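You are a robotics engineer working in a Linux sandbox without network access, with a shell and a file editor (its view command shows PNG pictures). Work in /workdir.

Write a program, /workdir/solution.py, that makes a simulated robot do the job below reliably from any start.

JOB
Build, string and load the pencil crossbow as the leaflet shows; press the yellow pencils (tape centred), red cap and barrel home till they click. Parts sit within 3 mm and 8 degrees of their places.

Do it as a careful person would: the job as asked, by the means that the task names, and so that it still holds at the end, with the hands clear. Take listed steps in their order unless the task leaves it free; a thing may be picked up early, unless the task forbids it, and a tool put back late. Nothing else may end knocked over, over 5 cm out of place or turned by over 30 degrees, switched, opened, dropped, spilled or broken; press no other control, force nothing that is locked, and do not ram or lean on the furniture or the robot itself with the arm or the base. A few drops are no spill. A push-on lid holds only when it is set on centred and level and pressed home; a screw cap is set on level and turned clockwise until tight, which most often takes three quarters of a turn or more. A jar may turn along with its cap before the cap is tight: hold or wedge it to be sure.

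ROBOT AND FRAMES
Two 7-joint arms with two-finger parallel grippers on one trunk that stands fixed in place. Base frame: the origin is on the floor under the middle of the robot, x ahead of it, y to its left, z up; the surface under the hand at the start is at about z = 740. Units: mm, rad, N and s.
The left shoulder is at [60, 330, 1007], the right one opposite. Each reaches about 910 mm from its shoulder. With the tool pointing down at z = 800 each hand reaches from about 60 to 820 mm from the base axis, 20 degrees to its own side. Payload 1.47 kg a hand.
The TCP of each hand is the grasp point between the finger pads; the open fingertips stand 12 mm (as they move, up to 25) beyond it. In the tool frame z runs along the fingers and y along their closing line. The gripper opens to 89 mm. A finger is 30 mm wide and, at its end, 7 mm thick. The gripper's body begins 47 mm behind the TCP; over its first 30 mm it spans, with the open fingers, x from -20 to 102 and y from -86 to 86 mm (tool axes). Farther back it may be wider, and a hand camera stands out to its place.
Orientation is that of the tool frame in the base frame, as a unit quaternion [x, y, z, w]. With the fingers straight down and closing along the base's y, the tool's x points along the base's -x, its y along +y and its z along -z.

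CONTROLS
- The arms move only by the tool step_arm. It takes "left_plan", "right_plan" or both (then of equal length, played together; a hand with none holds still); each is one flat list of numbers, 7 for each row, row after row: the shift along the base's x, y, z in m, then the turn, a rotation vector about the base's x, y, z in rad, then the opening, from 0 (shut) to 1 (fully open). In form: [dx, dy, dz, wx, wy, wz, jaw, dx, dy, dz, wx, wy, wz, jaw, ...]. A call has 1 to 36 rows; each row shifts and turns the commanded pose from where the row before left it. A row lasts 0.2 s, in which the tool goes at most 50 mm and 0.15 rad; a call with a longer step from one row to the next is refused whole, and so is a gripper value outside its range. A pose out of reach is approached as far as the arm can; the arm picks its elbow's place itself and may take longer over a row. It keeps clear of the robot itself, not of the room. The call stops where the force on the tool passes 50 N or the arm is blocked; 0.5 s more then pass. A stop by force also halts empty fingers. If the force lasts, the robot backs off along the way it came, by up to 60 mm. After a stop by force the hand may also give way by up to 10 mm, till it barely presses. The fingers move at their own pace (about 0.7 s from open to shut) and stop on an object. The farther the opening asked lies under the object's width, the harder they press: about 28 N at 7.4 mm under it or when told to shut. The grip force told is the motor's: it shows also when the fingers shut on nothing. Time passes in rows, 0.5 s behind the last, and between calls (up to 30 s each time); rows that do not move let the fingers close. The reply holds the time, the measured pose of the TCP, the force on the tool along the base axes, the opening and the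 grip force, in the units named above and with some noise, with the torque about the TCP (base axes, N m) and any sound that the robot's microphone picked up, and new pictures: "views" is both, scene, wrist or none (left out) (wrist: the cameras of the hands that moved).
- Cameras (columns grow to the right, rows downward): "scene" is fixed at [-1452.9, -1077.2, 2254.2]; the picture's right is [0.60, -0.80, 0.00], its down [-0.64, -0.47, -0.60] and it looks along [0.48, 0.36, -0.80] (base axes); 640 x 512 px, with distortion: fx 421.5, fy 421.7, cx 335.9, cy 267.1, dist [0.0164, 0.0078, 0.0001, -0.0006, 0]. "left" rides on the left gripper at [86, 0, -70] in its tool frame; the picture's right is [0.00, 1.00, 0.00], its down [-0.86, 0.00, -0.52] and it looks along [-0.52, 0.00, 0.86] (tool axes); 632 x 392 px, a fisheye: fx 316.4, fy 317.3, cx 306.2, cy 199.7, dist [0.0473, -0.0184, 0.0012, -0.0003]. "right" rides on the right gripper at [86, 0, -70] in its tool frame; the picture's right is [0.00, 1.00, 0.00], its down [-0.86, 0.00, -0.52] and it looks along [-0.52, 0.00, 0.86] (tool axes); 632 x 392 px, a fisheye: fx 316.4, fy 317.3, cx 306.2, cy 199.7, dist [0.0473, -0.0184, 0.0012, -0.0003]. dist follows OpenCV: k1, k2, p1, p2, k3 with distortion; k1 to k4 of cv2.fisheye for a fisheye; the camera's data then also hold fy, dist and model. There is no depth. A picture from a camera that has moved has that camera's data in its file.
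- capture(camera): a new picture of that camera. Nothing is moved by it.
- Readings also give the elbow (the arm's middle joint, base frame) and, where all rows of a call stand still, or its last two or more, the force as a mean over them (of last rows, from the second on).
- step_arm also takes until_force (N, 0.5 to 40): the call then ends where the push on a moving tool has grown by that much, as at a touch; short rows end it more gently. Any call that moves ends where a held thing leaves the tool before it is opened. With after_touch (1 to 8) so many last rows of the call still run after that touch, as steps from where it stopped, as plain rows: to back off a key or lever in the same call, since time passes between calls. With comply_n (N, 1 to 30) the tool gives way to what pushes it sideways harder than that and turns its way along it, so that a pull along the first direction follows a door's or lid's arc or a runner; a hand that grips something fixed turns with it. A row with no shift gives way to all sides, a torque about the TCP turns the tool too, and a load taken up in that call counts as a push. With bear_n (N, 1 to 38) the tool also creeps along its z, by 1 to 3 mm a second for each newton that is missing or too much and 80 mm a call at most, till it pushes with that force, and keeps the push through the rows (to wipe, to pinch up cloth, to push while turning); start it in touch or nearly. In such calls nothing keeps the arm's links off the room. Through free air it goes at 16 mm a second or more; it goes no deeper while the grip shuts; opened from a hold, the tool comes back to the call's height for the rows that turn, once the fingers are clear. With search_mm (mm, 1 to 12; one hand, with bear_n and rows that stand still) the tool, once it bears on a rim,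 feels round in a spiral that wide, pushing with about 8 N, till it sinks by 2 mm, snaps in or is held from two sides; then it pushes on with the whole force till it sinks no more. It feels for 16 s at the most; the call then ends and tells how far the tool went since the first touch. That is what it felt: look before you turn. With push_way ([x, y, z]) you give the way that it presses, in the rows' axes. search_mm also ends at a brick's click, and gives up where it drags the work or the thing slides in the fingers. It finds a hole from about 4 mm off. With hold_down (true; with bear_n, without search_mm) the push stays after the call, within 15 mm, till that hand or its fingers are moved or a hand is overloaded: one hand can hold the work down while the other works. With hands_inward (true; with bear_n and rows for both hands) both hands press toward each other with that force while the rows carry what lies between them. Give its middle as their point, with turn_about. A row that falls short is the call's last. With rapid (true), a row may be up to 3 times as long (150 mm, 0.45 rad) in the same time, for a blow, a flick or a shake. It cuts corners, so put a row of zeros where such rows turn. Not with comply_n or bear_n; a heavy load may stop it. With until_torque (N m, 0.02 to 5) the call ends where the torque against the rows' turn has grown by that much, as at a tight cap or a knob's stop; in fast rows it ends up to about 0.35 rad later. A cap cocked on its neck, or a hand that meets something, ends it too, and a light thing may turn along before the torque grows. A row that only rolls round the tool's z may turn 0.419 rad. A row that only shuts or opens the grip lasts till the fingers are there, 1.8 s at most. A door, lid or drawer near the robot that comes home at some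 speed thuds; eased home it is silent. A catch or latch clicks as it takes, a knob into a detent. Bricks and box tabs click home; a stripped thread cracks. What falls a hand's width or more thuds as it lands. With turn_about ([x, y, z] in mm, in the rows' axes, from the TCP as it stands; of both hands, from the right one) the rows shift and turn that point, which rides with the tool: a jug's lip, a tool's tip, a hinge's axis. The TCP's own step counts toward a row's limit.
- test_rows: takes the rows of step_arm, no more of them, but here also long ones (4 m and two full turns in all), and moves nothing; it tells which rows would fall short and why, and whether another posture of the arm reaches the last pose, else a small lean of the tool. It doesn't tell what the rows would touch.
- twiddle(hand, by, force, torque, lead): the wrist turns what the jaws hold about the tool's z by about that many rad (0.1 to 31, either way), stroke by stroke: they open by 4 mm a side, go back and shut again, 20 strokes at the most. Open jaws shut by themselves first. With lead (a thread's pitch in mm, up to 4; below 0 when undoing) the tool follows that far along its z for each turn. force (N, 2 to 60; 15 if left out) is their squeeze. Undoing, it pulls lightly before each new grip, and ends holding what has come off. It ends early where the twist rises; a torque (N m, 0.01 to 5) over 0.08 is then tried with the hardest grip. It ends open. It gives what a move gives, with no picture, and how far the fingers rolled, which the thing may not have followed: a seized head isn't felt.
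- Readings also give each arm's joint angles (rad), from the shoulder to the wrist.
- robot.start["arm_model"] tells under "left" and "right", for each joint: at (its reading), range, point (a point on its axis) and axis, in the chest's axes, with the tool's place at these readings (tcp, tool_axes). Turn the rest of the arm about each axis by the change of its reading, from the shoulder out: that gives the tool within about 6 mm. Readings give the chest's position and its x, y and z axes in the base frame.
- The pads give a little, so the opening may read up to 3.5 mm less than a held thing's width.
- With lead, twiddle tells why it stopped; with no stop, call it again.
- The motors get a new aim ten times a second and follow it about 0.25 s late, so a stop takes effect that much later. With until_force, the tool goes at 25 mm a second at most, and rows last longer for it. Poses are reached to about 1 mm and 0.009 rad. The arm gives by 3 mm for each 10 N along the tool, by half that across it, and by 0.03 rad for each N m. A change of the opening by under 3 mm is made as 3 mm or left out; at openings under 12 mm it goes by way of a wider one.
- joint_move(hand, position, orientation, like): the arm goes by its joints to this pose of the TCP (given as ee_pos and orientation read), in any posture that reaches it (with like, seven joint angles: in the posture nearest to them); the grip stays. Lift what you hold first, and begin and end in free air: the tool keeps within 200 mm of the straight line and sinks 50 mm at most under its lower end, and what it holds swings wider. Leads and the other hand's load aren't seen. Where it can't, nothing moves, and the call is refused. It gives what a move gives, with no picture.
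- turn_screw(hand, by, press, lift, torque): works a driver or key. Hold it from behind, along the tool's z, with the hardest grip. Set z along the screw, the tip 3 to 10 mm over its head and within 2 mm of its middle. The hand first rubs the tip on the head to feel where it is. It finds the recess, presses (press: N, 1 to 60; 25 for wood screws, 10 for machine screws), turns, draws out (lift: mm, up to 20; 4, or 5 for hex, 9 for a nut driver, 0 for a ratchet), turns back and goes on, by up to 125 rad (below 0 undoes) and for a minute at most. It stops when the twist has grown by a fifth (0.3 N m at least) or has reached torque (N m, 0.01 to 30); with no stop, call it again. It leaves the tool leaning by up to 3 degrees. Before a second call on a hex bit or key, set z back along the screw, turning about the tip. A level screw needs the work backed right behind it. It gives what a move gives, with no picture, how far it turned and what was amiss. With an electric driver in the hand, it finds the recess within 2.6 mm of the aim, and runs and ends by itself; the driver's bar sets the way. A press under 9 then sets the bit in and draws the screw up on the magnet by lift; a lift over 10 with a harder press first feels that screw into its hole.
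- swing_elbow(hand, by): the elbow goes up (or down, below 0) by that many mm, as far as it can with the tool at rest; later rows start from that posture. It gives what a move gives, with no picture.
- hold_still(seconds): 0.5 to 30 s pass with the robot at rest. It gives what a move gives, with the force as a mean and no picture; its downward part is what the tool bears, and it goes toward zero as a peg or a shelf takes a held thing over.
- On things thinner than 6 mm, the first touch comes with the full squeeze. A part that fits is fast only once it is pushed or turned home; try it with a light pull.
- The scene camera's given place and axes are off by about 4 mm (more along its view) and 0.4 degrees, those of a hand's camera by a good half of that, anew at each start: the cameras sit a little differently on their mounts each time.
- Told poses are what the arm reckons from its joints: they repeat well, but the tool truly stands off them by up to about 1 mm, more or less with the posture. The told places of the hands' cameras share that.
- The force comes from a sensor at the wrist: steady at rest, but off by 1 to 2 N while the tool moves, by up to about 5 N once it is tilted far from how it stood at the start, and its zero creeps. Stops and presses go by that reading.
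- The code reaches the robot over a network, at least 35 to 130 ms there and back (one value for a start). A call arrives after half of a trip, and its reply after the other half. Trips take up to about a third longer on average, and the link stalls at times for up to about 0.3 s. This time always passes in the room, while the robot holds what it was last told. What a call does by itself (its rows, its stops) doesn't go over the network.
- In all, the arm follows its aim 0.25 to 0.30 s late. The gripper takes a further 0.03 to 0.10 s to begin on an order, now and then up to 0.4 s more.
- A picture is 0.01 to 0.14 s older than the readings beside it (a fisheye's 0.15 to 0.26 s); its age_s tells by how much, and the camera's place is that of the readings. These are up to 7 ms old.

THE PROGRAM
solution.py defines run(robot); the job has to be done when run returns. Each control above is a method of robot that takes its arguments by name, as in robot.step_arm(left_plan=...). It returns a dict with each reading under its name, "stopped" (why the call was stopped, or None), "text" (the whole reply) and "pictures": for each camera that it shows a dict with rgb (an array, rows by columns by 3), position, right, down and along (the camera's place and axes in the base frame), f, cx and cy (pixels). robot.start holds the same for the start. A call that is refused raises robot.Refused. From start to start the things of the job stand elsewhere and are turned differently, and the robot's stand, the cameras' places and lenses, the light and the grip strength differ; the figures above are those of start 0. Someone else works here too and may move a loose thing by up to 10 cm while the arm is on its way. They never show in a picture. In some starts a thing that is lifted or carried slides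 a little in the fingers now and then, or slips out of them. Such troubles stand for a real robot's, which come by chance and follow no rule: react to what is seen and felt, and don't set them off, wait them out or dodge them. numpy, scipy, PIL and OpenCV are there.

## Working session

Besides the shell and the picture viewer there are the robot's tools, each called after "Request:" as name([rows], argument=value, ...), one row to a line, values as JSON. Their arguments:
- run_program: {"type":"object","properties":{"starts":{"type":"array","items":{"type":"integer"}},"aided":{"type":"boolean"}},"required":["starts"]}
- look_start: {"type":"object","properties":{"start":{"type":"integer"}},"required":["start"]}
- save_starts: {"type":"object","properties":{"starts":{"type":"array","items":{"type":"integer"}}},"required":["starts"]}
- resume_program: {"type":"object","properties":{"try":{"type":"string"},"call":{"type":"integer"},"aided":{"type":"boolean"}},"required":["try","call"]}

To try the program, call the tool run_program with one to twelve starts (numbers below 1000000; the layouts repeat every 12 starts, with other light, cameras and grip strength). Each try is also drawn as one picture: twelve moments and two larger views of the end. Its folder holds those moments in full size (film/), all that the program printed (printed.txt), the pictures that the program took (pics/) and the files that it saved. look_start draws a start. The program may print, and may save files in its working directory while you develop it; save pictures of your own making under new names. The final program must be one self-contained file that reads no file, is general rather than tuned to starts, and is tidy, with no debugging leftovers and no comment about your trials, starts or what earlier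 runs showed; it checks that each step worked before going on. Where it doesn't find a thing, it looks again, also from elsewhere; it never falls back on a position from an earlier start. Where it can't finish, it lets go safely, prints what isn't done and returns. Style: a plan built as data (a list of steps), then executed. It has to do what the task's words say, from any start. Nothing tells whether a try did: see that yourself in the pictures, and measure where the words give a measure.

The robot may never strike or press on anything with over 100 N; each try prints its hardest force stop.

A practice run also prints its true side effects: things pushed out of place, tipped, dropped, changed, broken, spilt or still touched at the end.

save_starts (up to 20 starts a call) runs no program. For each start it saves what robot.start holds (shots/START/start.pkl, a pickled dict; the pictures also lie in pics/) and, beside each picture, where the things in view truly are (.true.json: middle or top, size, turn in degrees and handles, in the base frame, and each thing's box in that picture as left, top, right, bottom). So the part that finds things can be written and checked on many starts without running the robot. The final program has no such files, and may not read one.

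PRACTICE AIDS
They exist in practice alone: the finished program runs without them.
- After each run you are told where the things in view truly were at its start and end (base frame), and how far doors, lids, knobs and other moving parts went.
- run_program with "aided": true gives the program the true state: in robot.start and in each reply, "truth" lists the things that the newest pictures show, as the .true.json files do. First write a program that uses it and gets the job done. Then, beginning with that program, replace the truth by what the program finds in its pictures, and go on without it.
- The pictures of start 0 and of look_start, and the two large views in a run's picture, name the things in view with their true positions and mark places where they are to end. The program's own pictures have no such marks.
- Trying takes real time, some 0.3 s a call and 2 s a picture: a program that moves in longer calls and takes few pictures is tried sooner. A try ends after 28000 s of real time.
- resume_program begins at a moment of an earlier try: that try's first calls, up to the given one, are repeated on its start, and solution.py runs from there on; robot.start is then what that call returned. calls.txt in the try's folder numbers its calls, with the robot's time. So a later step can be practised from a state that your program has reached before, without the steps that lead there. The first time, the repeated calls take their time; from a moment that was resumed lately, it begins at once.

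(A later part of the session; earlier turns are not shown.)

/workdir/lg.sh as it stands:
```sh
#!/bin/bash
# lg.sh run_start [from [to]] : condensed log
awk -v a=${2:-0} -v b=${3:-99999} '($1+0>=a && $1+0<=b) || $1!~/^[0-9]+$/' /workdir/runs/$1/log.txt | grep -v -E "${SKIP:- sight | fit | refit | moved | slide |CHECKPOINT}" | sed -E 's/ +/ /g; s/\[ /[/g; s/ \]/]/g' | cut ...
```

```bash
cd /workdir; for s in 139 143; do echo == $s; SKIP=' sight | fit | refit | moved | slide |CHECKPOINT| choose | last look| furniture' ./lg.sh 027_start$s 150 1300 | cut -c1-170 | head -150; done
```

```text
== 139
 156 lowered [-0.16 -0.73 -0.73 -0.13 -0.18 -0.25] touch
 165 verify first yellow pencil [0.39 -0.19 0.28 -0. 0.24 -0.06] [0.72, 0.72] [1.85, 1.84] ERR [-0.55 0.18 -0.12] true yaw -85.0 tilt 0
 165 STEP press first yellow pencil 0 205.7
 176 # 220.7 {'heard': 'snap'}
 176 pressed 12 [0.4 -0.06 -0.54 0.18 -0.32 -0.08] [0.4 0.4 0.4] 1
 184 verify first yellow pencil [0.1 0.27 0.15 -0. 0.31 0.12] [0.81, 0.81] [2.14, 2.14] ERR [-0.55 -0.19 -0.25] true yaw -85.0 tilt 0
 184 STEP lay second yellow pencil 0 226.7
 191 studied yellow [458.56 553.39 764.34] tilt 0.1 yaw 173.5 0.69 ERR [-0.44 0.39 -0.66] true yaw -96.0 tilt 0
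 204 picked [-0.56 -0.23 0.01 0.22 0.01 0.11] opening 8.0 width 8 force [-0.4 0.5 -0.3]
 209 in hand [-0.24 0.02 0.01 -0.01 0.03 -0.05] 0.59 slid [0.22 0.06 -2.2 -0.01 0.76 -0.03] 0.56 ERR [-0.49 0.02 -0.35] true yaw -85.0 tilt 0
 216 lowered [0.34 0.41 -0.12 0.21 -0.09 0.21] None
 225 verify second yellow pencil [-0.2 -0.03 0.2 -0. 0.1 -0.01] [0.7, 0.7] [1.75, 1.75] ERR [-0.81 -0.28 -0.2] true yaw -85.0 tilt 0
 225 STEP press second yellow pencil 0 272.3
 236 # 288.6 {'heard': 'snap'}
 236 pressed 19 [-0.36 1.19 -0.04 -0.07 -0.41 -0.05] [-0.3 0.6 1.7] 1
 244 verify second yellow pencil [0.29 -0.08 0.23 -0. 0.23 0.02] [0.66, 0.66] [1.8, 1.8] ERR [-0.2 -0.75 -0.17] true yaw -85.0 tilt 0
 244 STEP lay first green pencil 0 294.7
 251 studied green [444.54 433.54 763.96] tilt 0.0 yaw 173.5 0.87 ERR [-0.46 -0.46 -1.04] true yaw -6.0 tilt 0
 264 picked [0.23 -0.24 -0.34 0.12 0.11 -0.08] opening 8.0 width 8 force [-0.1 -0.1 -0.1]
 269 in hand [-0.33 0.09 0.02 -0. -0.03 0.04] 0.64 slid [2.16 0.08 1.22 -0. 2.98 0.01] 0.64 ERR [-0.53 0.51 -0.63] true yaw -85.0 tilt 0
 276 lowered [0.56 -0.09 -0.71 -0.32 -0.01 -0.05] touch
 285 verify first green pencil [0.32 -0.52 0.2 0. 0.05 -0.02] [0.9, 0.9] [2.24, 2.24] ERR [-0.35 0.5 0.] true yaw -85.0 tilt 0
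 285 STEP lay second green pencil 0 339.1
 292 studied green [449.53 473.36 764.02] tilt 0.1 yaw 173.5 0.84 ERR [0.53 -0.64 -0.98] true yaw -6.0 tilt 0
 301 picked [0.06 0.08 0.09 -0.13 -0.12 0.03] opening 8.0 width 8 force [-0.1 0.3 0.]
 306 in hand [-0.41 0.08 0.02 -0. -0.03 0.05] 0.66 slid [1.65 0.07 0.38 0. 2.04 0.04] 0.61 ERR [-0.84 0.06 -0.55] true yaw -85.0 tilt 0
 313 lowered [0.41 -0.3 -0.52 0.09 0.21 0.1] touch
 322 verify second green pencil [0.16 -0.07 0.26 0. 0.09 0.05] [0.89, 0.89] [2.09, 2.09] ERR [-0.35 -0.1 0.06] true yaw -85.0 tilt 0
 322 STEP lay cap 0 381.8
 332 studied cap [606.48 247.4 748.25] tilt 0.0 yaw -153.3 0.77 ERR [-0.52 -0.6 0.25] true yaw -153.0 tilt 0
 343 picked [0.15 0.3 -0.46 0.33 0.08 -0.23] opening 34.4 width 34.2 force [-0.2 0.1 0.]
 348 in hand [-0.35 -0.1 -0.04 0. -0.14 -0.07] 0.77 slid [0.74 -0.17 -1.12 -0. -0.77 -0.01] 0.79 ERR [-0.86 -0.36 -0.13] true yaw -85.0 tilt 0
 355 lowered [0.24 0.53 1.1 0.15 -0.47 -0.02] touch
 364 verify cap [0.44 0.35 1.36 0.18 -0.13 -0.] [0.78, 0.77] [2.01, 2.01] ERR [-0.17 -0.77 0.61] true yaw -85.0 tilt 0
 364 STEP press cap 0 430.9
 376 # 450.1 {'heard': 'snap'}
 376 pressed 27 [0.49 0.57 1.36 -0.23 -0.01 -0.21] [-0.9 0.9 1.6] 1
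 384 verify cap [0.25 0.36 -0.01 0.34 -0.08 0.02] [0.75, 0.75] [2.11, 2.11] ERR [-0.26 -0.63 0.21] true yaw -85.0 tilt 0
 384 STEP thread_on right band 0 456.3
 398 studied band [265.64 0.87 746.91] tilt 0.0 yaw -2.6 0.75 ERR [-0.36 -0.13 0.91] true yaw -93.0 tilt 180
 409 picked [0. 0.05 -0.14 -0.12 -0.11 0.] opening 20.8 width 21.8 force [-0.3 0.3 0.3]
 413 hold 3.1 [-120. 68. 29.6] [509.43 269.27 793.36 -0.19 0.18 0. -135.]
 420 held [0.06 -0.26 -0.2 -0.59 0.85 0.17] [1. -1.5 20.2]
 421 in hand [1.09 0.01 0.02 0. 0.02 -0.] 0.6 slid [4.45 -0.01 -3.68 -0. 3.36 0.] 0.65 ERR [-0.01 0.58 0.3] true yaw -86.0 tilt 180
 421 guides 0.06 [0.09 0.01] [0.64, 0.64]
 426 touch [-0.47 0.13 0.06 0. 0.02 -0.26] True
 470 verify right band [-0.06 0.02 0.02 -0.54 0.79 -0.31] [0.83, 0.84] [1.66, 1.66] ERR [-0.31 -0.59 0.61] true yaw -86.0 tilt 179
 470 STEP thread_on left band 0 560.1
 481 studied band [428.83 -75.86 755.08] tilt 180.0 yaw -1.4 0.78 ERR [-0.17 0.14 0.08] true yaw -92.0 tilt 0
 489 picked [0.03 -0.1 0.04 0.12 0.11 0.14] opening 20.8 width 21.8 force [-0.3 0.3 0.4]
 493 hold 4.5 [-150. 50. 33.22] [483.55 305.48 794.52 -0.52 -0.07 0. -90.]
 499 held [0.01 0. -0.49 -0.73 -0.16 0.69] [1.4 -3. 20.8]
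 500 in hand [1.34 -0.03 -0.02 0.01 -0. -0.01] 0.72 slid [2. -0.08 -0.74 0.01 0.23 -0.] 0.76 ERR [-2. 0.5 -0.75] true yaw -85.0 tilt 0
 500 guides -0.01 [-0.06 -0.04] [0.61, 0.55]
 505 touch [0.38 -0.32 -0.87 -0. -0.23 0.03] True
 521 jammed 0 0
 537 jammed 0 0.7
 553 jammed 0 -0.7
 569 jammed 0.8 0
 611 verify left band [-0.6 0.04 -0.14 -0.43 0.64 -0.15] [0.8, 0.8] [1.58, 1.58] ERR [-1.01 0.3 0.46] true yaw -85.0 tilt 1
 611 STEP thread_on peg 0 731.9
 622 studied peg [363.02 -260.38 754.24] tilt 0.0 yaw -31.6 0.65 ERR [-0.98 -0.38 0.24] true yaw -32.0 tilt 0
 638 picked [-0.26 -0.48 0.18 -0.06 -0.22 0.22] opening 21.6 width 21.7 force [0.1 -0.3 -0.2]
 642 hold 3.1 [52. 50. 29.92] [502.97 86.15 793.68 0.25 0.09 -0. 90.]
 649 held [0.67 -0.31 -0.16 1.1 -0.87 -0.09] [0.6 2.9 19.8]
 650 in hand [-0.06 0.18 0.08 -0.02 0.16 0.07] 0.67 slid [-0.05 0.17 0.36 -0.02 0.82 0.06] 0.71 ERR [-0.56 0.15 0.14] true yaw -85.0 tilt 0
 650 guides -0.39 [0.1 0.22] [0.66, 0.7]
 655 touch [0.18 0.56 0.43 0.15 0.15 0.27] True
 697 verify peg [0.04 0.12 -0.32 0.15 1.24 0.28] [0.66, 0.65] [1.43, 1.43] ERR [-0.75 0.01 -0.02] true yaw -85.0 tilt 0
 697 STEP straighten right tip 0 840.5
 708 studied tip [546.05 50.51 748.16] tilt 135.2 yaw -126.7 0.76 ERR [-0.95 -0.49 0.16] true yaw -37.0 tilt 135
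 717 studied tip [561.87 80.93 752.13] tilt 90.2 yaw -174.4 0.72 ERR [-0.13 -0.07 0.13] true yaw 5.0 tilt 90
 733 picked [-0.42 0.62 -0.38 -0.35 -0.17 0.28] opening 16.4 width 23 force [-0.3 0.1 0.3]
 745 stood (array([-0.59, -1.21, 16.14]), 0, 129, np.float64(0.8), 'ERR [-0.48 0.63 2.14] true yaw 39.0 tilt 0')
 753 lowered [-0.56 -0.63 1.34 0. 0. 0.] touch
 765 studied tip [418.43 -92.6 763.22] tilt 0.0 yaw 129.0 0.77 ERR [-0.57 0.4 0.22] true yaw 39.0 tilt 0
 774 studied tip [472.35 -177.98 757.9] tilt 136.6 yaw -126.3 0.75 ERR [-0.65 0.02 0.9] true yaw -34.0 tilt 137
 774 STEP lay barrel 0 978.0
 785 studied barrel [499.57 386.08 764.91] tilt 0.1 yaw 173.5 0.88 ERR [-0.43 -0.92 -0.09] true yaw -6.0 tilt 14
 796 picked [0.37 0.39 0.2 -0.16 0.27 0.15] opening 8.4 width 8 force [-0.4 -0.1 -0.1]
 801 in hand [-0.17 0. -0.02 0. 0.02 0.01] 0.54 slid [1.76 0.03 -0.52 0. 4.35 0.02] 0.52 ERR [-0.14 -0.04 -0.21] true yaw -85.0 tilt 14
 808 lowered [-0.15 0.29 0.59 0.24 -0.07 -0.22] touch
 817 verify barrel [-0.47 -0.57 -0.15 -0. 0.09 -0.41] [0.77, 0.77] [2.0, 2.01] ERR [-0.5 -0.26 0.45] true yaw -86.0 tilt 18
 817 STEP press barrel 0 1028.4
 828 # 1046.5 {'heard': 'snap'}
 828 pressed 23 [0.59 0.55 0.16 -0.12 0.23 -0.17] [-0.9 0. 2.6] 1
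 836 verify barrel [-0.38 -0.74 0. -0. -0.26 0.2] [0.83, 0.85] [2.08, 2.1] ERR [-0.88 -0.23 0.6] true yaw -86.0 tilt 18
 836 STEP first_tip right tip 0 1052.9
 849 studied tip [418.44 -92.45 763.37] tilt 0.0 yaw 129.2 0.72 ERR [-0.56 0.55 0.37] true yaw 39.0 tilt 0
 858 studied tip [472.29 -178.08 757.32] tilt 136.7 yaw -126.2 0.79 ERR [-0.71 -0.08 0.32] true yaw -34.0 tilt 137
 871 picked [-0.15 -0.09 0.08 -0.05 -0.1 0.16] opening 22.8 width 23 force [-0.1 0.1 0.2]
 880 hold 3.0 [-120. 68. 29.58] [509.6 269.28 793.34 -0.18 0.19 0. -135.]
 887 held [-0.13 -1.15 -0.16 -0.75 0.76 0.19] [-0.6 -1.5 22.1]
 888 in hand [-0.22 0.1 -0.01 0.02 -0.01 0.02] 0.77 slid [-0.3 0.1 -0.11 0.02 -0.07 0.02] 0.77 ERR [-0.7 0.12 0.06] true yaw -85.0 tilt 0
 888 guides -0.02 [0.04 -0.] [0.73, 0.68]
 893 touch [-1.11 -0.83 0.27 -0.21 -0. -0.13] True
 935 verify right tip [0.11 -0.08 0.21 -0.65 0.38 0.28] [0.79, 0.79] [2.14, 2.14] ERR [-0.88 -0.6 0.04] true yaw -85.0 tilt 1
 935 STEP confirm right band 0 1190.3
 941 verify right band [-0.04 -0.09 0.23 -0.94 -1. -1.04] [0.78, 0.78] [1.53, 1.54] ERR [-0.65 0.24 0.83] true yaw -86.0 tilt 180
 941 STEP second_tip left tip 0 1194.5
 956 studied tip [373.02 219.77 780.2] tilt 0.0 yaw -176.3 0.81 ERR [-0.98 -0.23 0.2] true yaw 94.0 tilt 0
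 966 picked [0.18 0.31 -0.04 -0.25 -0.06 0.12] opening 5.2 width 6.2 force [-0.4 -0.1 -0.5]
 976 lowered [0.03 0.18 0.09 0.11 -0.12 0.07] touch
 988 studied tip [374.7 267.2 780.35] tilt 0.0 yaw -90.4 0.71 ERR [-0.3 0.2 0.35] true yaw 180.0 tilt 0
1004 picked [-0.26 0.63 0.46 0.4 -0.08 -0.12] opening 23.2 width 23 force [-0.6 0. 0.2]
1008 hold 4.5 [-150. 50. 33.5] [481.69 304.79 794.8 -0.5 -0.14 0. -90.]
1015 # 1308.5 {'heard': 'pop'}
1015 held [1.78 -5.43 -1.18 -0.92 0.2 0.25] [-0.4 0.9 21.3]
1016 in hand [0.6 -0.15 -0.02 0.02 -0.06 0.] 0.71 slid [1.66 -0.11 -1.2 0.02 -0.04 0.01] 0.68 ERR [-1.46 0.18 -0.47] true yaw 95.0 tilt 1
1016 guides -0.04 [-0.02 -0.02] [0.57, 0.5]
1021 touch [0.26 -0.22 -0.35 0.02 -0.05 -0.19] True
1062 verify left tip [0. 0.25 0.09 -0.03 2.1 0.] [0.86, 0.86] [2.32, 2.32] ERR [-0.57 0.01 -0.1] true yaw 95.0 tilt 3
1062 STEP confirm left band 0 1363.9
1068 verify left band [-0.57 -0.05 -0.23 0.19 0.89 -0.47] [0.79, 0.79] [1.53, 1.52] ERR [-1.1 0.22 0.37] true yaw -86.0 tilt 0
1068 STEP check_string left tip 0 1368.1
1074 string [0.9 0.9 0.9 0.9 0.7 0.3 0. 0. 0. 0.3 0.7 0.9 0.9 0.9 0.9 0.9 0.9 0.8 0.7 0.6 0.6]
1074 string [1. 1. 1. 1. 1. 1. 1. 1. 1. 1. 0.9 0.4 0. 0. 0. 0. 0.4 0.9 0.9 0.9 0.9]
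1074 STEP load dart 0 1372.3
1205 FAILURE no dart was found load>locate
1205 STEP load dart 1 1528.6
1249 studied dart [373.94 401.35 765.88] tilt 0.0 yaw 173.4 0.76 ERR [-0.06 -0.65 -0.12] true yaw 173.0 tilt 1
1262 picked [0.58 0.33 -0.4 0.11 -0.15 0.14] opening 3.2 width 3 force [-0.5 0.1 0.2]
1267 in hand [0.28 0.04 -0.05 0. 0.03 -0.01] 0.49 slid [2.38 0.07 -1.73 0. -0.91 -0.02] 0.48 ERR [-0.84 -0.44 -0.1] true yaw -85.0 tilt 2
1267 guides -0.76 [0.02] [0.26]
1272 touch [-0.15 -0.14 -5.48 0. 0.03 0.07] False
1272 FAILURE the dart did not meet its guides load>mount>enter
1272 STEP load dart 2 1614.3
1289 studied dart [455.26 6.59 752.74] tilt 5.7 yaw -85.1 0.82 ERR [-0.74 -0.41 0.74] true yaw -85.0 tilt 11
== 143
 150 lowered [-0.02 -0.38 -0.18 -0.13 -0.24 -0.02] None
 159 verify first yellow pencil [0.54 0.34 0.21 0. 0.04 0.17] [0.71, 0.71] [1.83, 1.82] ERR [-0.94 0.84 -0.18] true yaw -90.0 tilt 0
 159 STEP press first yellow pencil 0 196.8
 166 # 209.6 {'heard': 'snap'}
 166 pressed 12 [-0.76 0.57 -0.61 0.08 0.4 -0.01] [-0.4 0.4 1.1] 1
 174 verify first yellow pencil [-0.2 -0.09 0.13 -0. -0.13 0.26] [0.72, 0.72] [1.93, 1.93] ERR [-0.71 0.11 -0.27] true yaw -90.0 tilt 0
 174 STEP lay second yellow pencil 0 215.8
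 181 studied yellow [385.67 433.75 764.3] tilt 0.1 yaw 14.4 0.67 ERR [-1.33 0.75 -0.7] true yaw -76.0 tilt 0
 192 picked [-0.42 0.01 0.82 -0.36 -0.08 0.08] opening 8.0 width 8 force [-0.1 0.6 0.5]
 197 in hand [0.22 -0.01 -0.05 -0.01 -0.03 -0.01] 0.48 slid [0.86 -0.01 0.17 -0.01 0.16 -0.] 0.48 ERR [-1.18 0.62 -0.54] true yaw -90.0 tilt 2
 204 lowered [0.44 -0.22 0.56 0.21 -0.02 0.22] touch
 213 verify second yellow pencil [0.38 0.43 1.57 0. -0.69 0.09] [0.5, 0.52] [1.51, 1.56] ERR [-1.08 0.17 1.17] true yaw -90.0 tilt 37
 213 STEP press second yellow pencil 0 260.7
 224 # 277.8 {'heard': 'snap'}
 224 pressed 19 [-1.1 1.48 -0.81 0.09 -0.25 0.04] [0.2 0.5 0.7] 1
 232 verify second yellow pencil [-0.19 0.11 0.04 -0. -0.24 0.14] [0.55, 0.55] [1.58, 1.58] ERR [-0.62 0.73 -0.36] true yaw -90.0 tilt 14
 232 STEP lay first green pencil 0 284.1
 239 studied green [416.83 317.84 764.39] tilt 0.2 yaw 14.7 0.79 ERR [0.83 0.84 -0.61] true yaw 14.0 tilt 0
 250 picked [-0.29 0.68 -0.54 0.18 0.53 0.04] opening 8.0 width 8 force [0. 0.5 0.2]
 255 in hand [-0.07 0.06 0.02 0. 0.01 0.02] 0.59 slid [-3.41 0.05 4.27 -0. 3.86 0.] 0.59 ERR [-0.39 -0.92 -0.22] true yaw -90.0 tilt 1
 262 lowered [-0.1 0.41 0.57 -0.08 0.08 0.08] touch
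 271 verify first green pencil [-1.25 0.3 0.43 0. -0.16 -0.04] [0.85, 0.85] [2.17, 2.18] ERR [0.57 -0.12 0.25] true yaw -90.0 tilt 0
 271 STEP lay second green pencil 0 329.6
 278 studied green [406.48 356.37 764.33] tilt 0.1 yaw 14.5 0.77 ERR [0.48 0.37 -0.67] true yaw 14.0 tilt 0
 291 picked [-0.04 -0.68 0.67 -0.01 0.01 -0.36] opening 8.0 width 8 force [-0.2 -0.2 0.]
 296 in hand [-0.08 0.08 0.02 0. -0. 0.] 0.58 slid [-0.94 0.07 6.3 0. 4.39 0.04] 0.6 ERR [-0.42 -0.48 -0.62] true yaw -90.0 tilt 0
 303 lowered [-0.23 0.25 0.47 -0.49 -0.01 -0.25] touch
 312 verify second green pencil [-0.95 0.31 0.43 0. -0.06 0.05] [0.82, 0.82] [2.0, 2.01] ERR [0.26 0.7 0.24] true yaw -90.0 tilt 0
 312 STEP lay cap 0 377.1
 325 studied cap [653.24 -224.35 749.32] tilt 0.0 yaw -166.0 0.78 ERR [0.24 0.65 1.32] true yaw -166.0 tilt 0
 336 picked [-0.92 -0.49 0.57 0.23 0.43 -0.3] opening 34.4 width 34.2 force [-0.2 -0.6 0.7]
 341 in hand [0.97 0.04 -0.39 -0. 0.13 0.03] 0.66 slid [1.59 0.03 -1.6 -0.01 -0.25 0.07] 0.7 ERR [-0.67 0.65 0.58] true yaw -90.0 tilt 0
 348 lowered [-0.42 -0.05 1.72 0.05 0.07 0.31] touch
 357 verify cap [0.29 0.54 1.24 0.27 -0.28 0.62] [0.79, 0.79] [2.07, 2.07] ERR [-0.4 0.12 0.53] true yaw -89.0 tilt 0
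 357 STEP press cap 0 432.6
 369 # 452.5 {'heard': 'snap'}
 369 pressed 27 [0.3 0.61 1.36 0.01 -0.11 -0.28] [-0.7 0.1 2.4] 1
 377 verify cap [0.23 0.34 -0.02 0.25 -0.25 0.45] [0.81, 0.81] [2.25, 2.25] ERR [0.76 0.12 0.26] true yaw -90.0 tilt 0
 377 STEP thread_on right band 0 458.9
 388 studied band [258.31 42.87 747.2] tilt 180.0 yaw 13.2 0.69 ERR [-0.69 0.87 1.2] true yaw 103.0 tilt 0
 401 picked [0. 0.05 -0.03 -0.35 0.07 -0.45] opening 20.8 width 21.8 force [-0.2 0.1 0.5]
 405 hold 3.2 [-150. 50. 29.79] [468.48 182.72 793.59 -0.21 0.15 0. -135.]
 412 held [-0.96 -0.46 0.1 -0.74 0.33 0.56] [-2.3 -2.1 22.8]
 413 in hand [0.57 0.07 -0.01 0. 0.04 -0.] 0.66 slid [0.93 0.08 -0.44 -0.01 1.07 0.] 0.71 ERR [0.03 0.83 0.] true yaw 90.0 tilt 1
 413 guides -0.01 [0.09 0.04] [0.54, 0.41]
 418 touch [-0.21 -0.42 1.06 -0.24 -0.18 -0.21] True
 463 verify right band [-4.55 -0.59 0.41 -0.98 0.4 -0.73] [0.47, 0.83] [1.08, 1.66] ERR [-0.19 0.43 0.] true yaw 91.0 tilt 2
 473 picked [-0.26 0.45 0.36 -0.24 -0.01 0.05] opening 20.8 width 21.8 force [-0.8 -1.5 0.3]
 473 hold 3.3 [-150. 50. 29.82] [470.69 181.8 793.62 -0.22 0.14 0. -135.]
 479 held [-0.74 -0.41 0.08 -0.77 0.69 0.31] [-2.6 -2.5 22.8]
 497 verify right band [-0.51 -0.15 0.69 -1.46 -1.21 -0.66] [0.74, 0.74] [1.5, 1.5] ERR [-0.4 0.3 0.28] true yaw 92.0 tilt 2
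 497 STEP thread_on left band 0 612.1
 508 studied band [399.64 -192.47 755.39] tilt 180.0 yaw 0.0 0.69 ERR [-0.36 0.53 0.39] true yaw -90.0 tilt 0
 519 picked [-0.47 0.78 -0.94 0.34 -0.34 -0.1] opening 20.8 width 21.8 force [-0.7 0.4 0.1]
 523 hold 4.5 [-150. 50. 33.24] [463.12 189.35 794.59 -0.52 -0.07 0. -90.]
 529 held [0.02 0.3 -0.6 -0.81 -0.22 0.63] [-0.3 -2.7 21.6]
 530 in hand [0.94 -0.03 0.05 -0.01 0.01 0.01] 0.63 slid [3.21 0.02 -2.62 -0.01 2.24 0.] 0.7 ERR [-1.88 0.67 -0.24] true yaw -87.0 tilt 0
 530 guides -0.1 [0.02 -0.02] [0.57, 0.38]
 535 touch [0.54 -0.29 0.37 0.12 0. -0.04] True
 575 FAILURE the jig is not where it was thread_on>verify>examine
 575 STEP thread_on left band 1 720.2
 620 studied band [495.08 27.81 797.12] tilt 180.0 yaw -177.3 0.74 ERR [0.08 0.81 0.12] true yaw -87.0 tilt 2
 626 verify left band [-25.87 0.07 0.26 1.8 -1.67 2.18] [0.15, 0.77] [0.54, 1.56] ERR [-0.04 0.46 -0.13] true yaw -87.0 tilt 2
 639 picked [-0.4 0.15 -0.52 0.02 0.12 0.23] opening 20.8 width 21.8 force [-0.3 -0.8 0.1]
 639 hold 4.5 [-150. 50. 29.64] [463.12 183.52 793.45 -0.26 -0.02 0. -90.]
 646 held [0.41 -0.33 -0.6 -1.3 -0.22 0.33] [0.3 -4.1 26.3]
 670 FAILURE the jig is not where it was thread_on>verify>examine
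 670 STEP thread_on left band 2 835.5
 715 studied band [466.95 27.26 796.93] tilt 0.0 yaw -179.8 0.7 ERR [-1.05 0.26 -0.07] true yaw -90.0 tilt 2
 721 verify left band [-8.67 -0.04 0.32 1.14 0.61 3.03] [0.32, 0.76] [0.86, 1.56] ERR [-0.98 0.8 -0.08] true yaw -90.0 tilt 2
 734 picked [-0.86 -0.03 0.07 0.23 -0.01 0.09] opening 20.8 width 21.8 force [0.2 0.7 0.3]
 734 hold 4.6 [-150. 50. 32.87] [462.19 190.5 794.18 -0.52 0. 0. -90.]
 741 held [-0.06 -0.22 -1.05 -0.92 -0.59 0.58] [-0.8 -4.8 33.]
 759 FAILURE the jig is not where it was thread_on>verify>examine
 759 STEP thread_on left band 3 946.9
 804 studied band [455.72 28.71 797.07] tilt 0.0 yaw 176.9 0.71 ERR [-0.28 0.71 0.07] true yaw -93.0 tilt 2
 810 verify left band [-3.5 0.02 0.28 0.78 -0.1 2.13] [0.46, 0.71] [1.03, 1.5] ERR [-0.55 0.98 -0.12] true yaw -93.0 tilt 2
 823 picked [0.32 -0.01 -0.03 0.1 -0.46 0.15] opening 21.2 width 21.8 force [0.3 -0.2 0.1]
 823 hold 4.6 [-150. 50. 33.] [462.76 191.32 794.32 -0.52 0.03 0. -90.]
 830 held [-0.13 -0.5 -0.71 -1.04 -0.45 1.29] [-0.5 -5.1 34.6]
 849 verify left band [2.82 -0.11 0.67 1.3 -1.12 0.26] [0.55, 0.81] [1.18, 1.62] ERR [0.1 0.46 0.27] true yaw -95.0 tilt 2
 862 picked [-0.21 0.29 0.47 -0.01 -0.11 -0.49] opening 20.8 width 21.8 force [0.2 1.1 0.2]
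 862 hold 4.6 [-150. 50. 32.95] [463.65 191.07 794.26 -0.52 0.02 0. -90.]
 868 held [0.06 -0.59 -0.89 -1.03 -0.68 0.78] [-0.7 -5.2 33.2]
 883 verify left band [0.06 0.01 0.35 1.4 0.61 0.62] [0.81, 0.8] [1.6, 1.59] ERR [-0.46 0.25 -0.05] true yaw -95.0 tilt 2
 883 STEP thread_on peg 0 1100.3
 894 studied peg [335.7 -308.45 763.08] tilt 1.2 yaw 174.1 0.63 ERR [-0.3 0.55 0.08] true yaw 174.0 tilt 0
 910 picked [-0.05 -0.23 0.17 0.03 0.16 -0.1] opening 21.6 width 21.7 force [-0.7 -1.1 -0.9]
 914 hold 2.8 [52. 50. 29.78] [444.95 -28.44 793.53 0.26 0.04 -0. 90.]
 921 held [0.68 -0.26 -0.3 0.95 -0.71 -0.38] [-1.5 1.2 21.7]
 922 in hand [0.3 0.1 0.14 -0.01 0.07 0.03] 0.58 slid [-0.83 0.1 -0.56 0. 0.63 0.03] 0.57 ERR [-0.25 0.75 -0.32] true yaw -95.0 tilt 1
 922 guides 0.33 [0.01 -0.06] [0.61, 0.75]
 927 touch [0.01 0.58 0.14 0.31 0.24 0.09] True
 971 verify peg [0.1 0.12 -0.3 0.51 1.12 0.23] [0.59, 0.59] [1.36, 1.36] ERR [-0.15 0.38 0.01] true yaw -95.0 tilt 0
 971 STEP straighten right tip 0 1215.4
 986 studied tip [395.36 -106.05 764.48] tilt 4.1 yaw -138.0 0.78 ERR [0.36 0.95 -0.52] true yaw 132.0 tilt 4
 995 studied tip [381.14 -162.35 763.11] tilt 0.0 yaw 110.6 0.75 ERR [0.14 0.65 0.11] true yaw 20.0 tilt 0
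1010 picked [-0.03 0.13 0.19 0.07 -0.09 0.09] opening 5.6 width 6.2 force [-0.8 -0.8 -0.8]
1022 stood (array([-19.64, 11.87, 15.53]), 1, 134, np.float64(0.76), 'ERR [0.86 -0.74 1.53] true yaw 44.0 tilt 0')
1030 lowered [-0.37 0.33 0.16 0. 0. 0.] touch
1046 studied tip [374.24 -194.9 762.73] tilt 0.9 yaw 134.4 0.76 ERR [0.24 0.1 -0.27] true yaw 44.0 tilt 0
1055 studied tip [435.24 -278.84 763.19] tilt 0.0 yaw 122.1 0.76 ERR [0.24 0.16 0.19] true yaw 32.0 tilt 0
1055 STEP lay barrel 0 1359.9
1067 studied barrel [484.43 292.63 765.4] tilt 0.3 yaw 14.4 0.87 ERR [-0.57 0.63 0.4] true yaw 14.0 tilt 14
1080 picked [0.45 0.25 0.32 0.52 0.14 0.02] opening 8.0 width 8 force [-0.9 -1.5 -0.8]
1085 in hand [-0.24 -0.17 0.02 -0. 0.02 -0.03] 0.58 slid [-5. -0.09 -4.19 -0. 2.27 0.] 0.52 ERR [-0.05 0. 0.23] true yaw -95.0 tilt 13
1092 lowered [0.14 0.43 0.93 -0.08 0.09 -0.16] touch
1101 verify barrel [-0.32 0.03 0.08 0. -0.13 0.39] [0.7, 0.7] [1.95, 1.95] ERR [-0.25 0.22 0.68] true yaw -95.0 tilt 54
1101 STEP press barrel 0 1420.7
1112 # 1438.6 {'heard': 'snap'}
1112 pressed 23 [1.17 0.56 -0.22 -0.13 -0.11 0.23] [-0.5 -0.9 1.6] 1
1120 verify barrel [0.06 -0.21 0.15 -0. -0.07 0.31] [0.71, 0.71] [2.08, 2.09] ERR [-1. 0.18 -0.25] true yaw -96.0 tilt 46
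1120 STEP first_tip right tip 0 1445.2
1133 studied tip [374.86 -194.58 763.91] tilt 0.5 yaw 134.8 0.66 ERR [0.86 0.42 0.91] true yaw 44.0 tilt 0
1142 studied tip [435.27 -278.57 763.32] tilt 0.0 yaw 122.2 0.77 ERR [0.27 0.43 0.32] true yaw 32.0 tilt 0
1155 picked [-0.27 0.66 0.53 -0.08 0.25 0.] opening 23.2 width 23 force [-1.1 -0.1 0.8]
1164 hold 2.9 [-120. 68. 29.82] [483.14 151.13 793.6 -0.15 0.22 0. -135.]
1171 held [-0.49 -0.42 0.13 -1.43 0.65 0.26] [-2. -3.4 22.7]
1172 in hand [0.08 0.23 -0.14 -0.01 0.01 0.01] 0.82 slid [-0.32 0.23 -0.62 -0.01 -0.26 0.01] 0.82 ERR [0.44 -0.07 1.16] true yaw -95.0 tilt 1
1172 guides -0.14 [0.07 0.] [0.73, 0.35]
1177 touch [-0.31 0.33 1.48 0.32 0.14 0.39] True
1219 verify right tip [0.09 -0.13 0.64 -1.09 0.15 0.36] [0.77, 0.77] [2.05, 2.05] ERR [-0.66 0.07 0.46] true yaw -95.0 tilt 1
1219 STEP confirm right band 0 1586.9
1225 verify right band [2.18 -0.28 0.39 2.11 -1. 2.71] [0.51, 0.82] [1.14, 1.6] ERR [-0.27 -0.03 -0.] true yaw 87.0 tilt 3
1225 STEP second_tip left tip 0 1591.2
1240 studied tip [340.88 120.15 780.36] tilt 0.0 yaw 98.0 0.76 ERR [-0.12 0.15 0.36] true yaw 8.0 tilt 0
1253 picked [0.11 -0.18 0.34 -0.07 0.09 -0.1] opening 5.6 width 6.2 force [-0.4 -1.3 -0.6]
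1264 lowered [0.23 0.18 -0.18 -0.09 -0.07 -0.04] touch
1276 studied tip [349.26 172.59 780.19] tilt 0.0 yaw -106.9 0.8 ERR [-0.74 0.59 0.19] true yaw 163.0 tilt 0
1290 picked [-0.02 0.27 -0.09 -0.02 -0.16 -0.05] opening 22.8 width 23 force [-0.8 0.1 0.7]
1294 hold 4.5 [-150. 50. 33.15] [462.01 190.61 794.48 -0.52 -0.05 0. -90.]
```

```bash
cd /workdir; grep -H "heard" runs/027_start*/log.txt | grep -v snap | cut -c1-200; grep -h "heard" runs/025_start*/log.txt | grep -v snap | cut -c1-200;  for s in 134 136 143; do echo == $s; grep -E " hold | held |STEP|FAILURE" runs/027_start$s/log.txt | sed -E 's/ +/ /g; s/\[ /[/g; s/ \]/]/g' | grep -B2 -A1 " hold " | cut -c1-150| tail -32; done
```

```text
runs/027_start134/log.txt:1060    # 1357.3 {'heard': 'pop, pop'}
runs/027_start136/log.txt: 974    # 1284.8 {'heard': 'pop'}
runs/027_start139/log.txt:1015    # 1308.5 {'heard': 'pop'}
runs/027_start143/log.txt:1301    # 1712.5 {'heard': 'pop'}
== 134
 452 STEP press cap 0 516.9
 473 STEP thread_on right band 0 543.3
 501 hold 3.2 [-150. 50. 29.72] [435.68 151.01 793.51 -0.2 0.16 0. -135.]
 508 held [-1.16 -0.68 0.19 -0.55 0.53 0.28] [-2.1 -1.1 22.2]
 558 STEP thread_on left band 0 647.7
 581 hold 4.5 [-150. 50. 32.87] [432.5 157.53 794.21 -0.52 0. 0. -90.]
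 587 held [-0.33 -0.23 -0.84 -0.68 -0.25 0.43] [-0.8 -1.6 21.]
 637 STEP thread_on peg 0 744.4
 699 hold 2.8 [52. 50. 29.82] [422.2 -62.26 793.56 0.26 0.05 -0. 90.]
 706 held [-0.02 -0.02 -0.08 1.05 -0.26 0.02] [0.6 1.4 22.4]
--
 867 STEP press barrel 0 1081.8
 886 STEP first_tip right tip 0 1105.0
 926 hold 2.9 [-120. 68. 29.77] [453.35 118.14 793.56 -0.15 0.21 0. -135.]
 933 held [0.29 -0.29 -0.11 -1.17 0.73 0.23] [0.9 -1. 20.1]
 980 STEP confirm right band 0 1239.6
 986 STEP second_tip left tip 0 1243.8
1053 hold 4.5 [-150. 50. 33.26] [430.06 157.22 794.6 -0.52 -0.07 0. -90.]
1060 held [2.78 -2.12 -1.75 -0.53 -0.08 0.39] [1.3 -0.3 19.5]
== 136
 374 STEP press cap 0 456.7
 394 STEP thread_on right band 0 483.2
 426 hold 3.2 [-150. 50. 29.68] [507.56 239.25 793.47 -0.2 0.17 0. -135.]
 433 held [-0.16 -0.15 -0.19 -0.72 0.93 0.34] [1.2 -2.1 20.4]
 481 STEP thread_on left band 0 595.2
 507 hold 4.5 [-150. 50. 32.98] [504.55 246.26 794.31 -0.52 0.02 0. -90.]
 513 held [-0.14 -0.09 -0.7 -0.81 -0.01 0.89] [2.4 -3.5 20.2]
 562 STEP thread_on peg 0 697.1
 593 hold 2.8 [52. 50. 29.79] [487.88 26.84 793.54 0.26 0.04 -0. 90.]
 600 held [0.43 0.67 -0.41 1.21 -0.66 -0.42] [1.4 3.5 19.2]
--
 772 STEP press barrel 0 1002.0
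 791 STEP first_tip right tip 0 1026.8
 833 hold 3.0 [-150. 50. 29.56] [507.96 238.68 793.35 -0.18 0.19 0. -135.]
 840 held [-0.11 -0.35 -0.21 -0.82 0.89 0.2] [-0.3 -3.1 21.7]
 887 STEP confirm right band 0 1164.3
 893 STEP second_tip left tip 0 1168.9
 967 hold 4.5 [-150. 50. 33.19] [502.6 245.82 794.54 -0.52 -0.06 0. -90.]
 974 held [1.48 -2.75 -1.66 -0.65 0.02 0.26] [0.3 -0.9 20.2]
== 143
 412 held [-0.96 -0.46 0.1 -0.74 0.33 0.56] [-2.3 -2.1 22.8]
 473 hold 3.3 [-150. 50. 29.82] [470.69 181.8 793.62 -0.22 0.14 0. -135.]
 479 held [-0.74 -0.41 0.08 -0.77 0.69 0.31] [-2.6 -2.5 22.8]
 497 STEP thread_on left band 0 612.1
 523 hold 4.5 [-150. 50. 33.24] [463.12 189.35 794.59 -0.52 -0.07 0. -90.]
 529 held [0.02 0.3 -0.6 -0.81 -0.22 0.63] [-0.3 -2.7 21.6]
 575 FAILURE the jig is not where it was thread_on>verify>examine
 575 STEP thread_on left band 1 720.2
 639 hold 4.5 [-150. 50. 29.64] [463.12 183.52 793.45 -0.26 -0.02 0. -90.]
 646 held [0.41 -0.33 -0.6 -1.3 -0.22 0.33] [0.3 -4.1 26.3]
 670 FAILURE the jig is not where it was thread_on>verify>examine
 670 STEP thread_on left band 2 835.5
 734 hold 4.6 [-150. 50. 32.87] [462.19 190.5 794.18 -0.52 0. 0. -90.]
 741 held [-0.06 -0.22 -1.05 -0.92 -0.59 0.58] [-0.8 -4.8 33.]
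 759 FAILURE the jig is not where it was thread_on>verify>examine
 759 STEP thread_on left band 3 946.9
 823 hold 4.6 [-150. 50. 33.] [462.76 191.32 794.32 -0.52 0.03 0. -90.]
 830 held [-0.13 -0.5 -0.71 -1.04 -0.45 1.29] [-0.5 -5.1 34.6]
 862 hold 4.6 [-150. 50. 32.95] [463.65 191.07 794.26 -0.52 0.02 0. -90.]
 868 held [0.06 -0.59 -0.89 -1.03 -0.68 0.78] [-0.7 -5.2 33.2]
 883 STEP thread_on peg 0 1100.3
 914 hold 2.8 [52. 50. 29.78] [444.95 -28.44 793.53 0.26 0.04 -0. 90.]
 921 held [0.68 -0.26 -0.3 0.95 -0.71 -0.38] [-1.5 1.2 21.7]
--
1101 STEP press barrel 0 1420.7
1120 STEP first_tip right tip 0 1445.2
1164 hold 2.9 [-120. 68. 29.82] [483.14 151.13 793.6 -0.15 0.22 0. -135.]
1171 held [-0.49 -0.42 0.13 -1.43 0.65 0.26] [-2. -3.4 22.7]
1219 STEP confirm right band 0 1586.9
1225 STEP second_tip left tip 0 1591.2
1294 hold 4.5 [-150. 50. 33.15] [462.01 190.61 794.48 -0.52 -0.05 0. -90.]
1301 held [1.4 -2.08 -1.54 -0.98 -0.06 0.43] [0.2 -2.9 20.2]
```

```bash
cd /workdir; cat src/b_models.py; cat dev.py; ls runs/027_start139 | grep -E "k_(09|10)"
```

```text
# ---------------------------------------------------------------- the parts, the jig and the hand

TABLE = 740.0
BOARD = 9.0
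JIG_TOP = 26.0
RACK_RESTS = [(x, y, 7.5, 23.3) for x in (-80, -40, 0, 40) for y in (-40, 60)] + [
    (80, 45, 7.5, 23.7), (80, 95, 7.5, 23.7), (80, -94.4, 9.3, 23.1), (80, -20, 5, 26.5)]
TRAY_RESTS = [(-43, -121.5, 6.5, 19.4), (-43, 121.5, 6.5, 19.4)]


def prism(outline, y0, y1):
    """An outline of (x, z) pairs, drawn out along y."""
    return np.array([[x, y, z] for x, z in outline for y in (y0, y1)], float)


def swapped(pieces, order):
    return [p[:, order] for p in pieces]


def sleeve(length, outer, inner, bottom=None):
    """A square tube along x with a chamfered mouth; with a bottom, its -x end is shut."""
    def wall(out, hole, half):
        rear = [(-length, hole + 1.1), (1.1 - length, hole)] if bottom is None else [(-length, hole)]
        return prism([(-length, out), (length, out), (length, hole + 1.1), (length - 1.1, hole)] + rear, -half, half)

    pieces = mirrored([wall(outer[1], inner[1], outer[0])], 2)
    pieces += mirrored(swapped([wall(outer[0], inner[0], outer[1])], [0, 2, 1]), 1)
    return pieces + ([] if bottom is None else [box(-length, bottom, -inner[0], inner[0], -inner[1], inner[1])])


def jig_shape():
    """Its origin is on the table under the saddle, and x points the way the crossbow shoots."""
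    rim = prism([(14.5, 48), (18.5, 48), (18.5, 52.5), (15.65, 52.5), (14.5, 51.35)], -18.5, 18.5)
    clip = prism([(8.65, 53), (11.9, 53), (11.9, 59.8), (10.35, 59.8), (8.65, 57)], 30.3, 38.1)
    pieces = [box(-165, 75, -87.5, 87.5, 0, 26.1), box(-18.5, 18.5, -18.5, 18.5, 26.1, 48),
              box(24.8, 56.1, -8.9, 8.9, 26.1, 67.7), box(-91.4, -81.6, -12.4, 12.4, 26.1, 60)]
    sides = [box(-11.9, 11.9, 30.3, 38.1, 26.1, 53), box(-91.4, -81.6, 8.8, 12.4, 60, 65.7)]
    return Shape(pieces + mirrored([rim], 0) + mirrored(swapped([rim], [1, 0, 2]) + sides + mirrored([clip], 0), 1))


def board_shape(rests):
    """A board with rests on it, each given as x, y, half width and height."""
    return Shape([box(-110, 110, -150, 150, 0, BOARD)] +
                 [box(x - half, x + half, y - 3.2, y + 3.2, BOARD, top) for x, y, half, top in rests])


def saddle_shape():
    return Shape([box(-14, 14, -14, 14, 0, 5)] + mirrored(mirrored([box(9, 14, 9, 14, 5, 19.5)], 0), 1), 1.2)


def cap_shape():
    side = [box(-17.1, 17.1, 14.85, 17.1, 0, 5.9), box(8.5, 20.55, 4.6, 7.4, 9.2, 16.2),
            box(43.4, 55.2, 4.6, 7.4, 9.2, 16.2), box(5.8, 8.5, 2.5, 7.4, 9.2, 16.2)]
    side += mirrored([box(14.55, 17.1, 9.1, 14.85, 0, 5.9)], 0)
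    return Shape([box(-17.1, 17.1, -17.1, 17.1, 5.9, 9.2), box(17.1, 55.2, -7.4, 7.4, 5.9, 9.2)] + mirrored(side, 1), 1.2)


def peg_shape():
    upper = prism([(-44.2, 20.75), (-7.5, 18.8), (20, 18.4), (27.7, 16.9), (27.7, 14.3), (21.6, 12.25),
                   (-7.5, 12.25), (-44.2, 18.5)], -4.65, 4.65)
    lower = upper * [1, 1, -1] + [0, 0, 24.5]
    return Shape(sleeve(12.8, (10.85, 6.1), (8.45, 3.8), -9.9) + [upper, lower, box(-5.4, 4.8, -5.75, 5.75, 6.1, 20.4)], 1.2)


def tip_shape():
    upright = shift(-5.45) @ turn(EY, -90)
    pin = [apply(upright, rod([(6.7, 2.8), (21.15, 2.8)])), apply(upright, rod([(17.7, 3.6), (19.9, 3.6)]))]
    return Shape(sleeve(11.5, (11.5, 6.7), (8.45, 3.8), -9.15) + pin, 1.2)


SHAPES = {
    "jig": jig_shape(),
    "rack": board_shape(RACK_RESTS),
    "tray": board_shape(TRAY_RESTS),
    "label": Shape([box(13, 99, -144, -130, BOARD - 1, BOARD)]),
    "leaflet": Shape([prism([(0, 0), (147, 264), (294, 0)], -211.3, 211.3)]),
    "saddle": saddle_shape(),
    "cap": cap_shape(),
    "band": Shape(sleeve(7.1, (10.9, 6.1), (8.4, 3.8)), 1.0),
    "peg": peg_shape(),
    "tip": tip_shape(),
    "yellow": Shape([rod([(-87.5, 4), (87.5, 4)], 6), rod([(-14, 4.02), (14, 4.02)], 6)]),
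    "green": Shape([rod([(-87.5, 4), (87.5, 4)], 6)]),
    "barrel": Shape([rod([(-40, 3.95), (40, 3.95)], 16)]),
    "dart": Shape([rod([(-79.7, 1.45), (0, 1.45)]), rod([(0, 5.95), (11.9, 5.95), (14.3, 4.9), (16.7, 3.1)], 16)], 1.2),
}
SYMMETRIES = {kind: [np.eye(4)] for kind in SHAPES}
SYMMETRIES["saddle"] = [turn(EZ, a) for a in (0, 90, 180, 270)]
SYMMETRIES["band"] = [np.eye(4)] + [turn(axis, 180) for axis in (EX, EY, EZ)]
SYMMETRIES["yellow"] = SYMMETRIES["green"] = SYMMETRIES["barrel"] = [np.eye(4), turn(EZ, 180)]


def fingertip(opening):
    """How far the fingertips stand beyond the TCP."""
    return np.interp(opening, [0, 13, 22, 31, 45, 67, 89], [24.6, 25.3, 25.1, 25.0, 23.4, 19.5, 12.2])


@functools.lru_cache(None)
def fingers_at(opening):
    gap, end = opening / 2, fingertip(opening)
    plate = [(s * x, z) for s in (-1, 1) for x, z in ((16, end - 45), (16, end - 2.3), (13.7, end))]
    pad = [(s * x, z) for s in (-1, 1) for x, z in ((14.6, end - 39), (14.6, end - 3.4), (12.3, end - 1.1))]
    return Shape(mirrored([prism(plate, gap + 1.9, gap + 6.75), prism(pad, gap, gap + 1.9)], 1))


def fingers(opening):
    return fingers_at(round(2 * max(opening, 0)) / 2)


@functools.lru_cache(None)
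def knuckles(opening):
    """The fingers' parts behind their plates."""
    gap, end = opening / 2, fingertip(opening)
    return Shape(mirrored([box(-10.5, 10.5, gap + 6.75, gap + 11.5, end - 45, end - 9), box(-17, 17, 0, gap + 28, -47, end - 45)], 1), 3)


@functools.lru_cache(None)
def palm(opening):
    """The gripper's body with its camera and the wrist, a little larger than they are."""
    wide = 65 + 0.27 * opening
    return Shape([box(-24, 24, -wide, wide, -77, -45), box(-44, 44, -wide, wide, -150, -75), box(24, 108, -24, 24, -107, -45),
                  apply(turn(EY, 90), rod([(150, 57), (290, 57)], 8))], 8)


def hand_shapes(opening):
    return [fingers(opening), knuckles(round(opening)), palm(30 * np.ceil(opening / 30))]
import sys,glob,os,pickle,json,inspect,time
import numpy as np
np.set_printoptions(suppress=True,precision=2,linewidth=170)
for _f in sorted(glob.glob('/workdir/src/*.py')):
    exec(compile(open(_f).read(),_f,'exec'),globals())
from scipy.optimize import least_squares
def ld(f): return np.load(f,allow_pickle=True).item()
def defaults(f): return {k:v.default for k,v in inspect.signature(f).parameters.items()}
def crop(view,P,half,size=400,bodies=(),gain=1.15,label=None,fing=True):
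    P=np.array(P,float); C=view.camera(); o=C[:3,3]; z=P-o; D=np.linalg.norm(z); z/=D
    x=-C[:3,0]; x=unit(x-z*(x@z)); y=np.cross(z,x)
    g=(np.arange(size)-(size-1)/2)/(size/2)*half
    u,v=np.meshgrid(g,g); m=view.project(P+u[...,None]*x+v[...,None]*y).astype(np.float32)
    im=cv2.remap(np.ascontiguousarray(view.rgb[:,:,::-1]),m[...,0],m[...,1],cv2.INTER_CUBIC)
    im=np.clip(255*(im/255.)**0.8*gain,0,255).astype(np.uint8)
    others=list(bodies)+([Body(fingers(view.opening),np.eye(4),hand=view.hand)] if fing else [])
    for k,b in enumerate(bodies):
        if b.seen_at(view) is None: continue
        idx,_=visible_edges(view,b,others); d=apply(b.seen_at(view),b.shape.points[idx])-o; d=d*(D/(d@z))[:,None]
        for p in np.stack([d@x,d@y],-1)/half*(size/2)+(size-1)/2:
            if abs(p).max()<5000: cv2.circle(im,(int(p[0]*4),int(p[1]*4)),4,[(255,255,0),(255,0,255),(0,255,255),(0,255,0)][k%4],-1,cv2.LINE_AA,2)
    if label is not None: cv2.putText(im,str(label),(5,18),0,0.55,(0,0,255),2)
    return im
def sheet(ims,cols,name='/workdir/v/a.png'):
    ims=list(ims)
    while len(ims)%cols: ims=ims+[np.zeros_like(ims[0])]
    cv2.imwrite(name,np.vstack([np.hstack(ims[i:i+cols]) for i in range(0,len(ims),cols)]))
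def fitdims(fn,par,free,groups,reaches=(3,2,1.5),spacing=1,screens=(),wprior=0.3):
    """groups: list of (body, views); the body's shape is replaced"""
    par=dict(par)
    for reach in reaches:
        sh=Shape(fn(**par),spacing); obs=[]
        for b,vs in groups:
            b.shape=sh
            for v in vs:
                m=measure(v,b,[b]+list(screens)+list(getattr(b,'screens',[])),reach)
                if m: obs.append((groups.index((b,vs)),v,sh.source[m[0]],m[1],m[2],m[4]*m[5]))
        G=len(groups); N=len(obs)
        def res(x):
            p=dict(par); p.update(zip(free,x[6*G+3*N:])); V=np.vstack(fn(**p)); out=[]
            for i,(gi,v,s,u,n,q) in enumerate(obs):
                b=groups[gi][0]; T=b.seen_at(v)@nudged(np.eye(4),x[6*gi:6*gi+6]*[1,1,1,.03,.03,.03]*(b.spread is not None))
                a,c=V[s[:,0].astype(int)],V[s[:,1].astype(int)]
                out.append(((v.project(apply(T,a+(c-a)*s[:,2:])+x[6*G+3*i:6*G+3*i+3]*(b.hand is None))-u)*n).sum(1)*np.sqrt(q))
            return np.r_[np.concatenate(out),x[:6*G]*.05,x[6*G:6*G+3*N]*2,wprior*(x[6*G+3*N:]-x0[6*G+3*N:])]
        x0=np.r_[np.zeros(6*G+3*N),[par[k] for k in free]]
        r=least_squares(res,x0,loss='cauchy',f_scale=max(.4,reach/5),max_nfev=10); x=r.x
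        for gi,(b,vs) in enumerate(groups): b.T=b.T@nudged(np.eye(4),x[6*gi:6*gi+6]*[1,1,1,.03,.03,.03]*(b.spread is not None))
        par.update(zip(free,x[6*G+3*N:]))
    print(fn.__name__,'med',np.median(np.abs(r.fun)).round(3),{k:round(float(v),2) for k,v in par.items()})
    for b,vs in groups: b.shape=Shape(fn(**par),spacing)
    return par
def loadk(f,mounts=None):
    d=pickle.load(open(f,'rb')); v=View.__new__(View)
    mounts={} if mounts is None else mounts
    if d['hand'] not in mounts:
        m=Mount.__new__(Mount); m.told=d['told']; m.error=d['merr'].copy(); m.wood=d.get('wood',np.array([.03,-.25])); mounts[d['hand']]=m
    v.mount=mounts[d['hand']]
    for k in ('hand','rgb','focal','middle','dist','reading','error','opening'): setattr(v,k,d[k])
    v.size=np.array(v.rgb.shape[1::-1]); v.maps={}; v.raw=d; v.tag=f[:-4].split('_')[-1]; v.file=f
    return v
def loadrun(d,pat='*'):
    m={}; return [loadk(f,m) for f in sorted(glob.glob(f'/workdir/runs/{d}/k_*_{pat}.pkl'))]
def truth(s):
    th={}
    for f in glob.glob(f'/workdir/shots/{s%12}/pics/*.true.json'):
        for t in json.load(open(f))['things']: th[(t['name'],tuple(t['centre']))]=t
    return list(th.values())
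def load008(s):
    vs=loadrun(f'008_start{s}')
    for h in HANDS: learn_wood([v for v in vs if v.hand==h and v.tag=='survey'])
    return vs
def tpose(t): return shift(*t['centre'])@turn(EZ,t['yaw'] or 0)
NAMES={'saddle':'cross saddle','cap':'cross cap','tip':'string tip','band':'wound band','peg':'banded clothes peg','yellow':'taped pencil','green':'stock pencil','barrel':'short barrel','dart':'eraser-tipped dart'}
def loadcal(s):
    al=load008(s); c=pickle.load(open(f'/workdir/v/cal{s}.pkl','rb'))
    for v in al: v.mount.error=c['err'][v.hand]
    return al,[Body(SHAPES[k],T) for k,T in zip(('jig','rack','tray','leaflet'),c['T'])]
def rel(A,B):
    d=twist_between(np.eye(4),inverse(A)@B); return np.r_[d[:3],np.degrees(d[3:])]
def log(*a): print(*a) if VERB else None
VERB=0
def K(run,n):
    f=glob.glob(f'/workdir/runs/{run}/k_{n:04d}_*.pkl')[0]; v=loadk(f); v.bodies=[Part(k,T) for k,T in v.raw['bodies']]; v.load=v.raw['load'] and Part(*v.raw['load'],hand=v.hand); return v
def full(v,bodies=(),scale=1):
    im=np.clip(255*(np.ascontiguousarray(v.rgb[:,:,::-1])/255.)**0.8*1.15,0,255).astype(np.uint8); im=cv2.resize(im,None,fx=scale,fy=scale,interpolation=cv2.INTER_CUBIC)
    others=list(bodies)+[Body(fingers(v.opening),np.eye(4),hand=v.hand)]
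    for k,b in enumerate(bodies):
        idx,_=visible_edges(v,b,others)
        for p in (v.project(apply(b.seen_at(v),b.shape.points[idx]))+.5)*scale-.5: cv2.circle(im,(int(p[0]*4),int(p[1]*4)),2,[(255,255,0),(255,0,255),(0,255,255),(0,255,0)][k%4],-1,cv2.LINE_AA,2)
    return im
def held(v,half=30,size=330,over=True):
    return crop(v,apply(v.tool(),[0,0,fingertip(v.opening)-5]),half,size,[v.load] if over and v.load else [])
def KS(run,a,b,tag='*'):
    ns=[int(f.split('/k_')[1][:4]) for f in sorted(glob.glob(f'/workdir/runs/{run}/k_*_{tag}.pkl'))]
    vs=[K(run,n) for n in ns if a<=n<=b]; m={}
    for v in vs: v.mount=m.setdefault(v.hand,v.mount)
    return vs
def TR(v,kind): return [t for t in v.raw['truth'] if NAMES[kind] in t['name']]
def TRUTH(p): return ''
k_0921_finishslide.pkl
k_0932_examine.pkl
k_0935_examine.pkl
k_0938_examine.pkl
k_0941_examine.pkl
k_0950_study.pkl
k_0953_study.pkl
k_0956_study.pkl
k_0962_lastlook.pkl
k_0982_study.pkl
k_0985_study.pkl
k_0988_study.pkl
k_0997_lastlook.pkl
k_1016_sightload.pkl
k_1048_finishslide.pkl
k_1059_examine.pkl
k_1062_examine.pkl
k_1065_examine.pkl
k_1068_examine.pkl
k_1071_checkstring.pkl
k_1074_checkstring.pkl
k_1082_study.pkl
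k_1085_study.pkl
k_1090_survey.pkl
k_1093_survey.pkl
k_1097_survey.pkl
```

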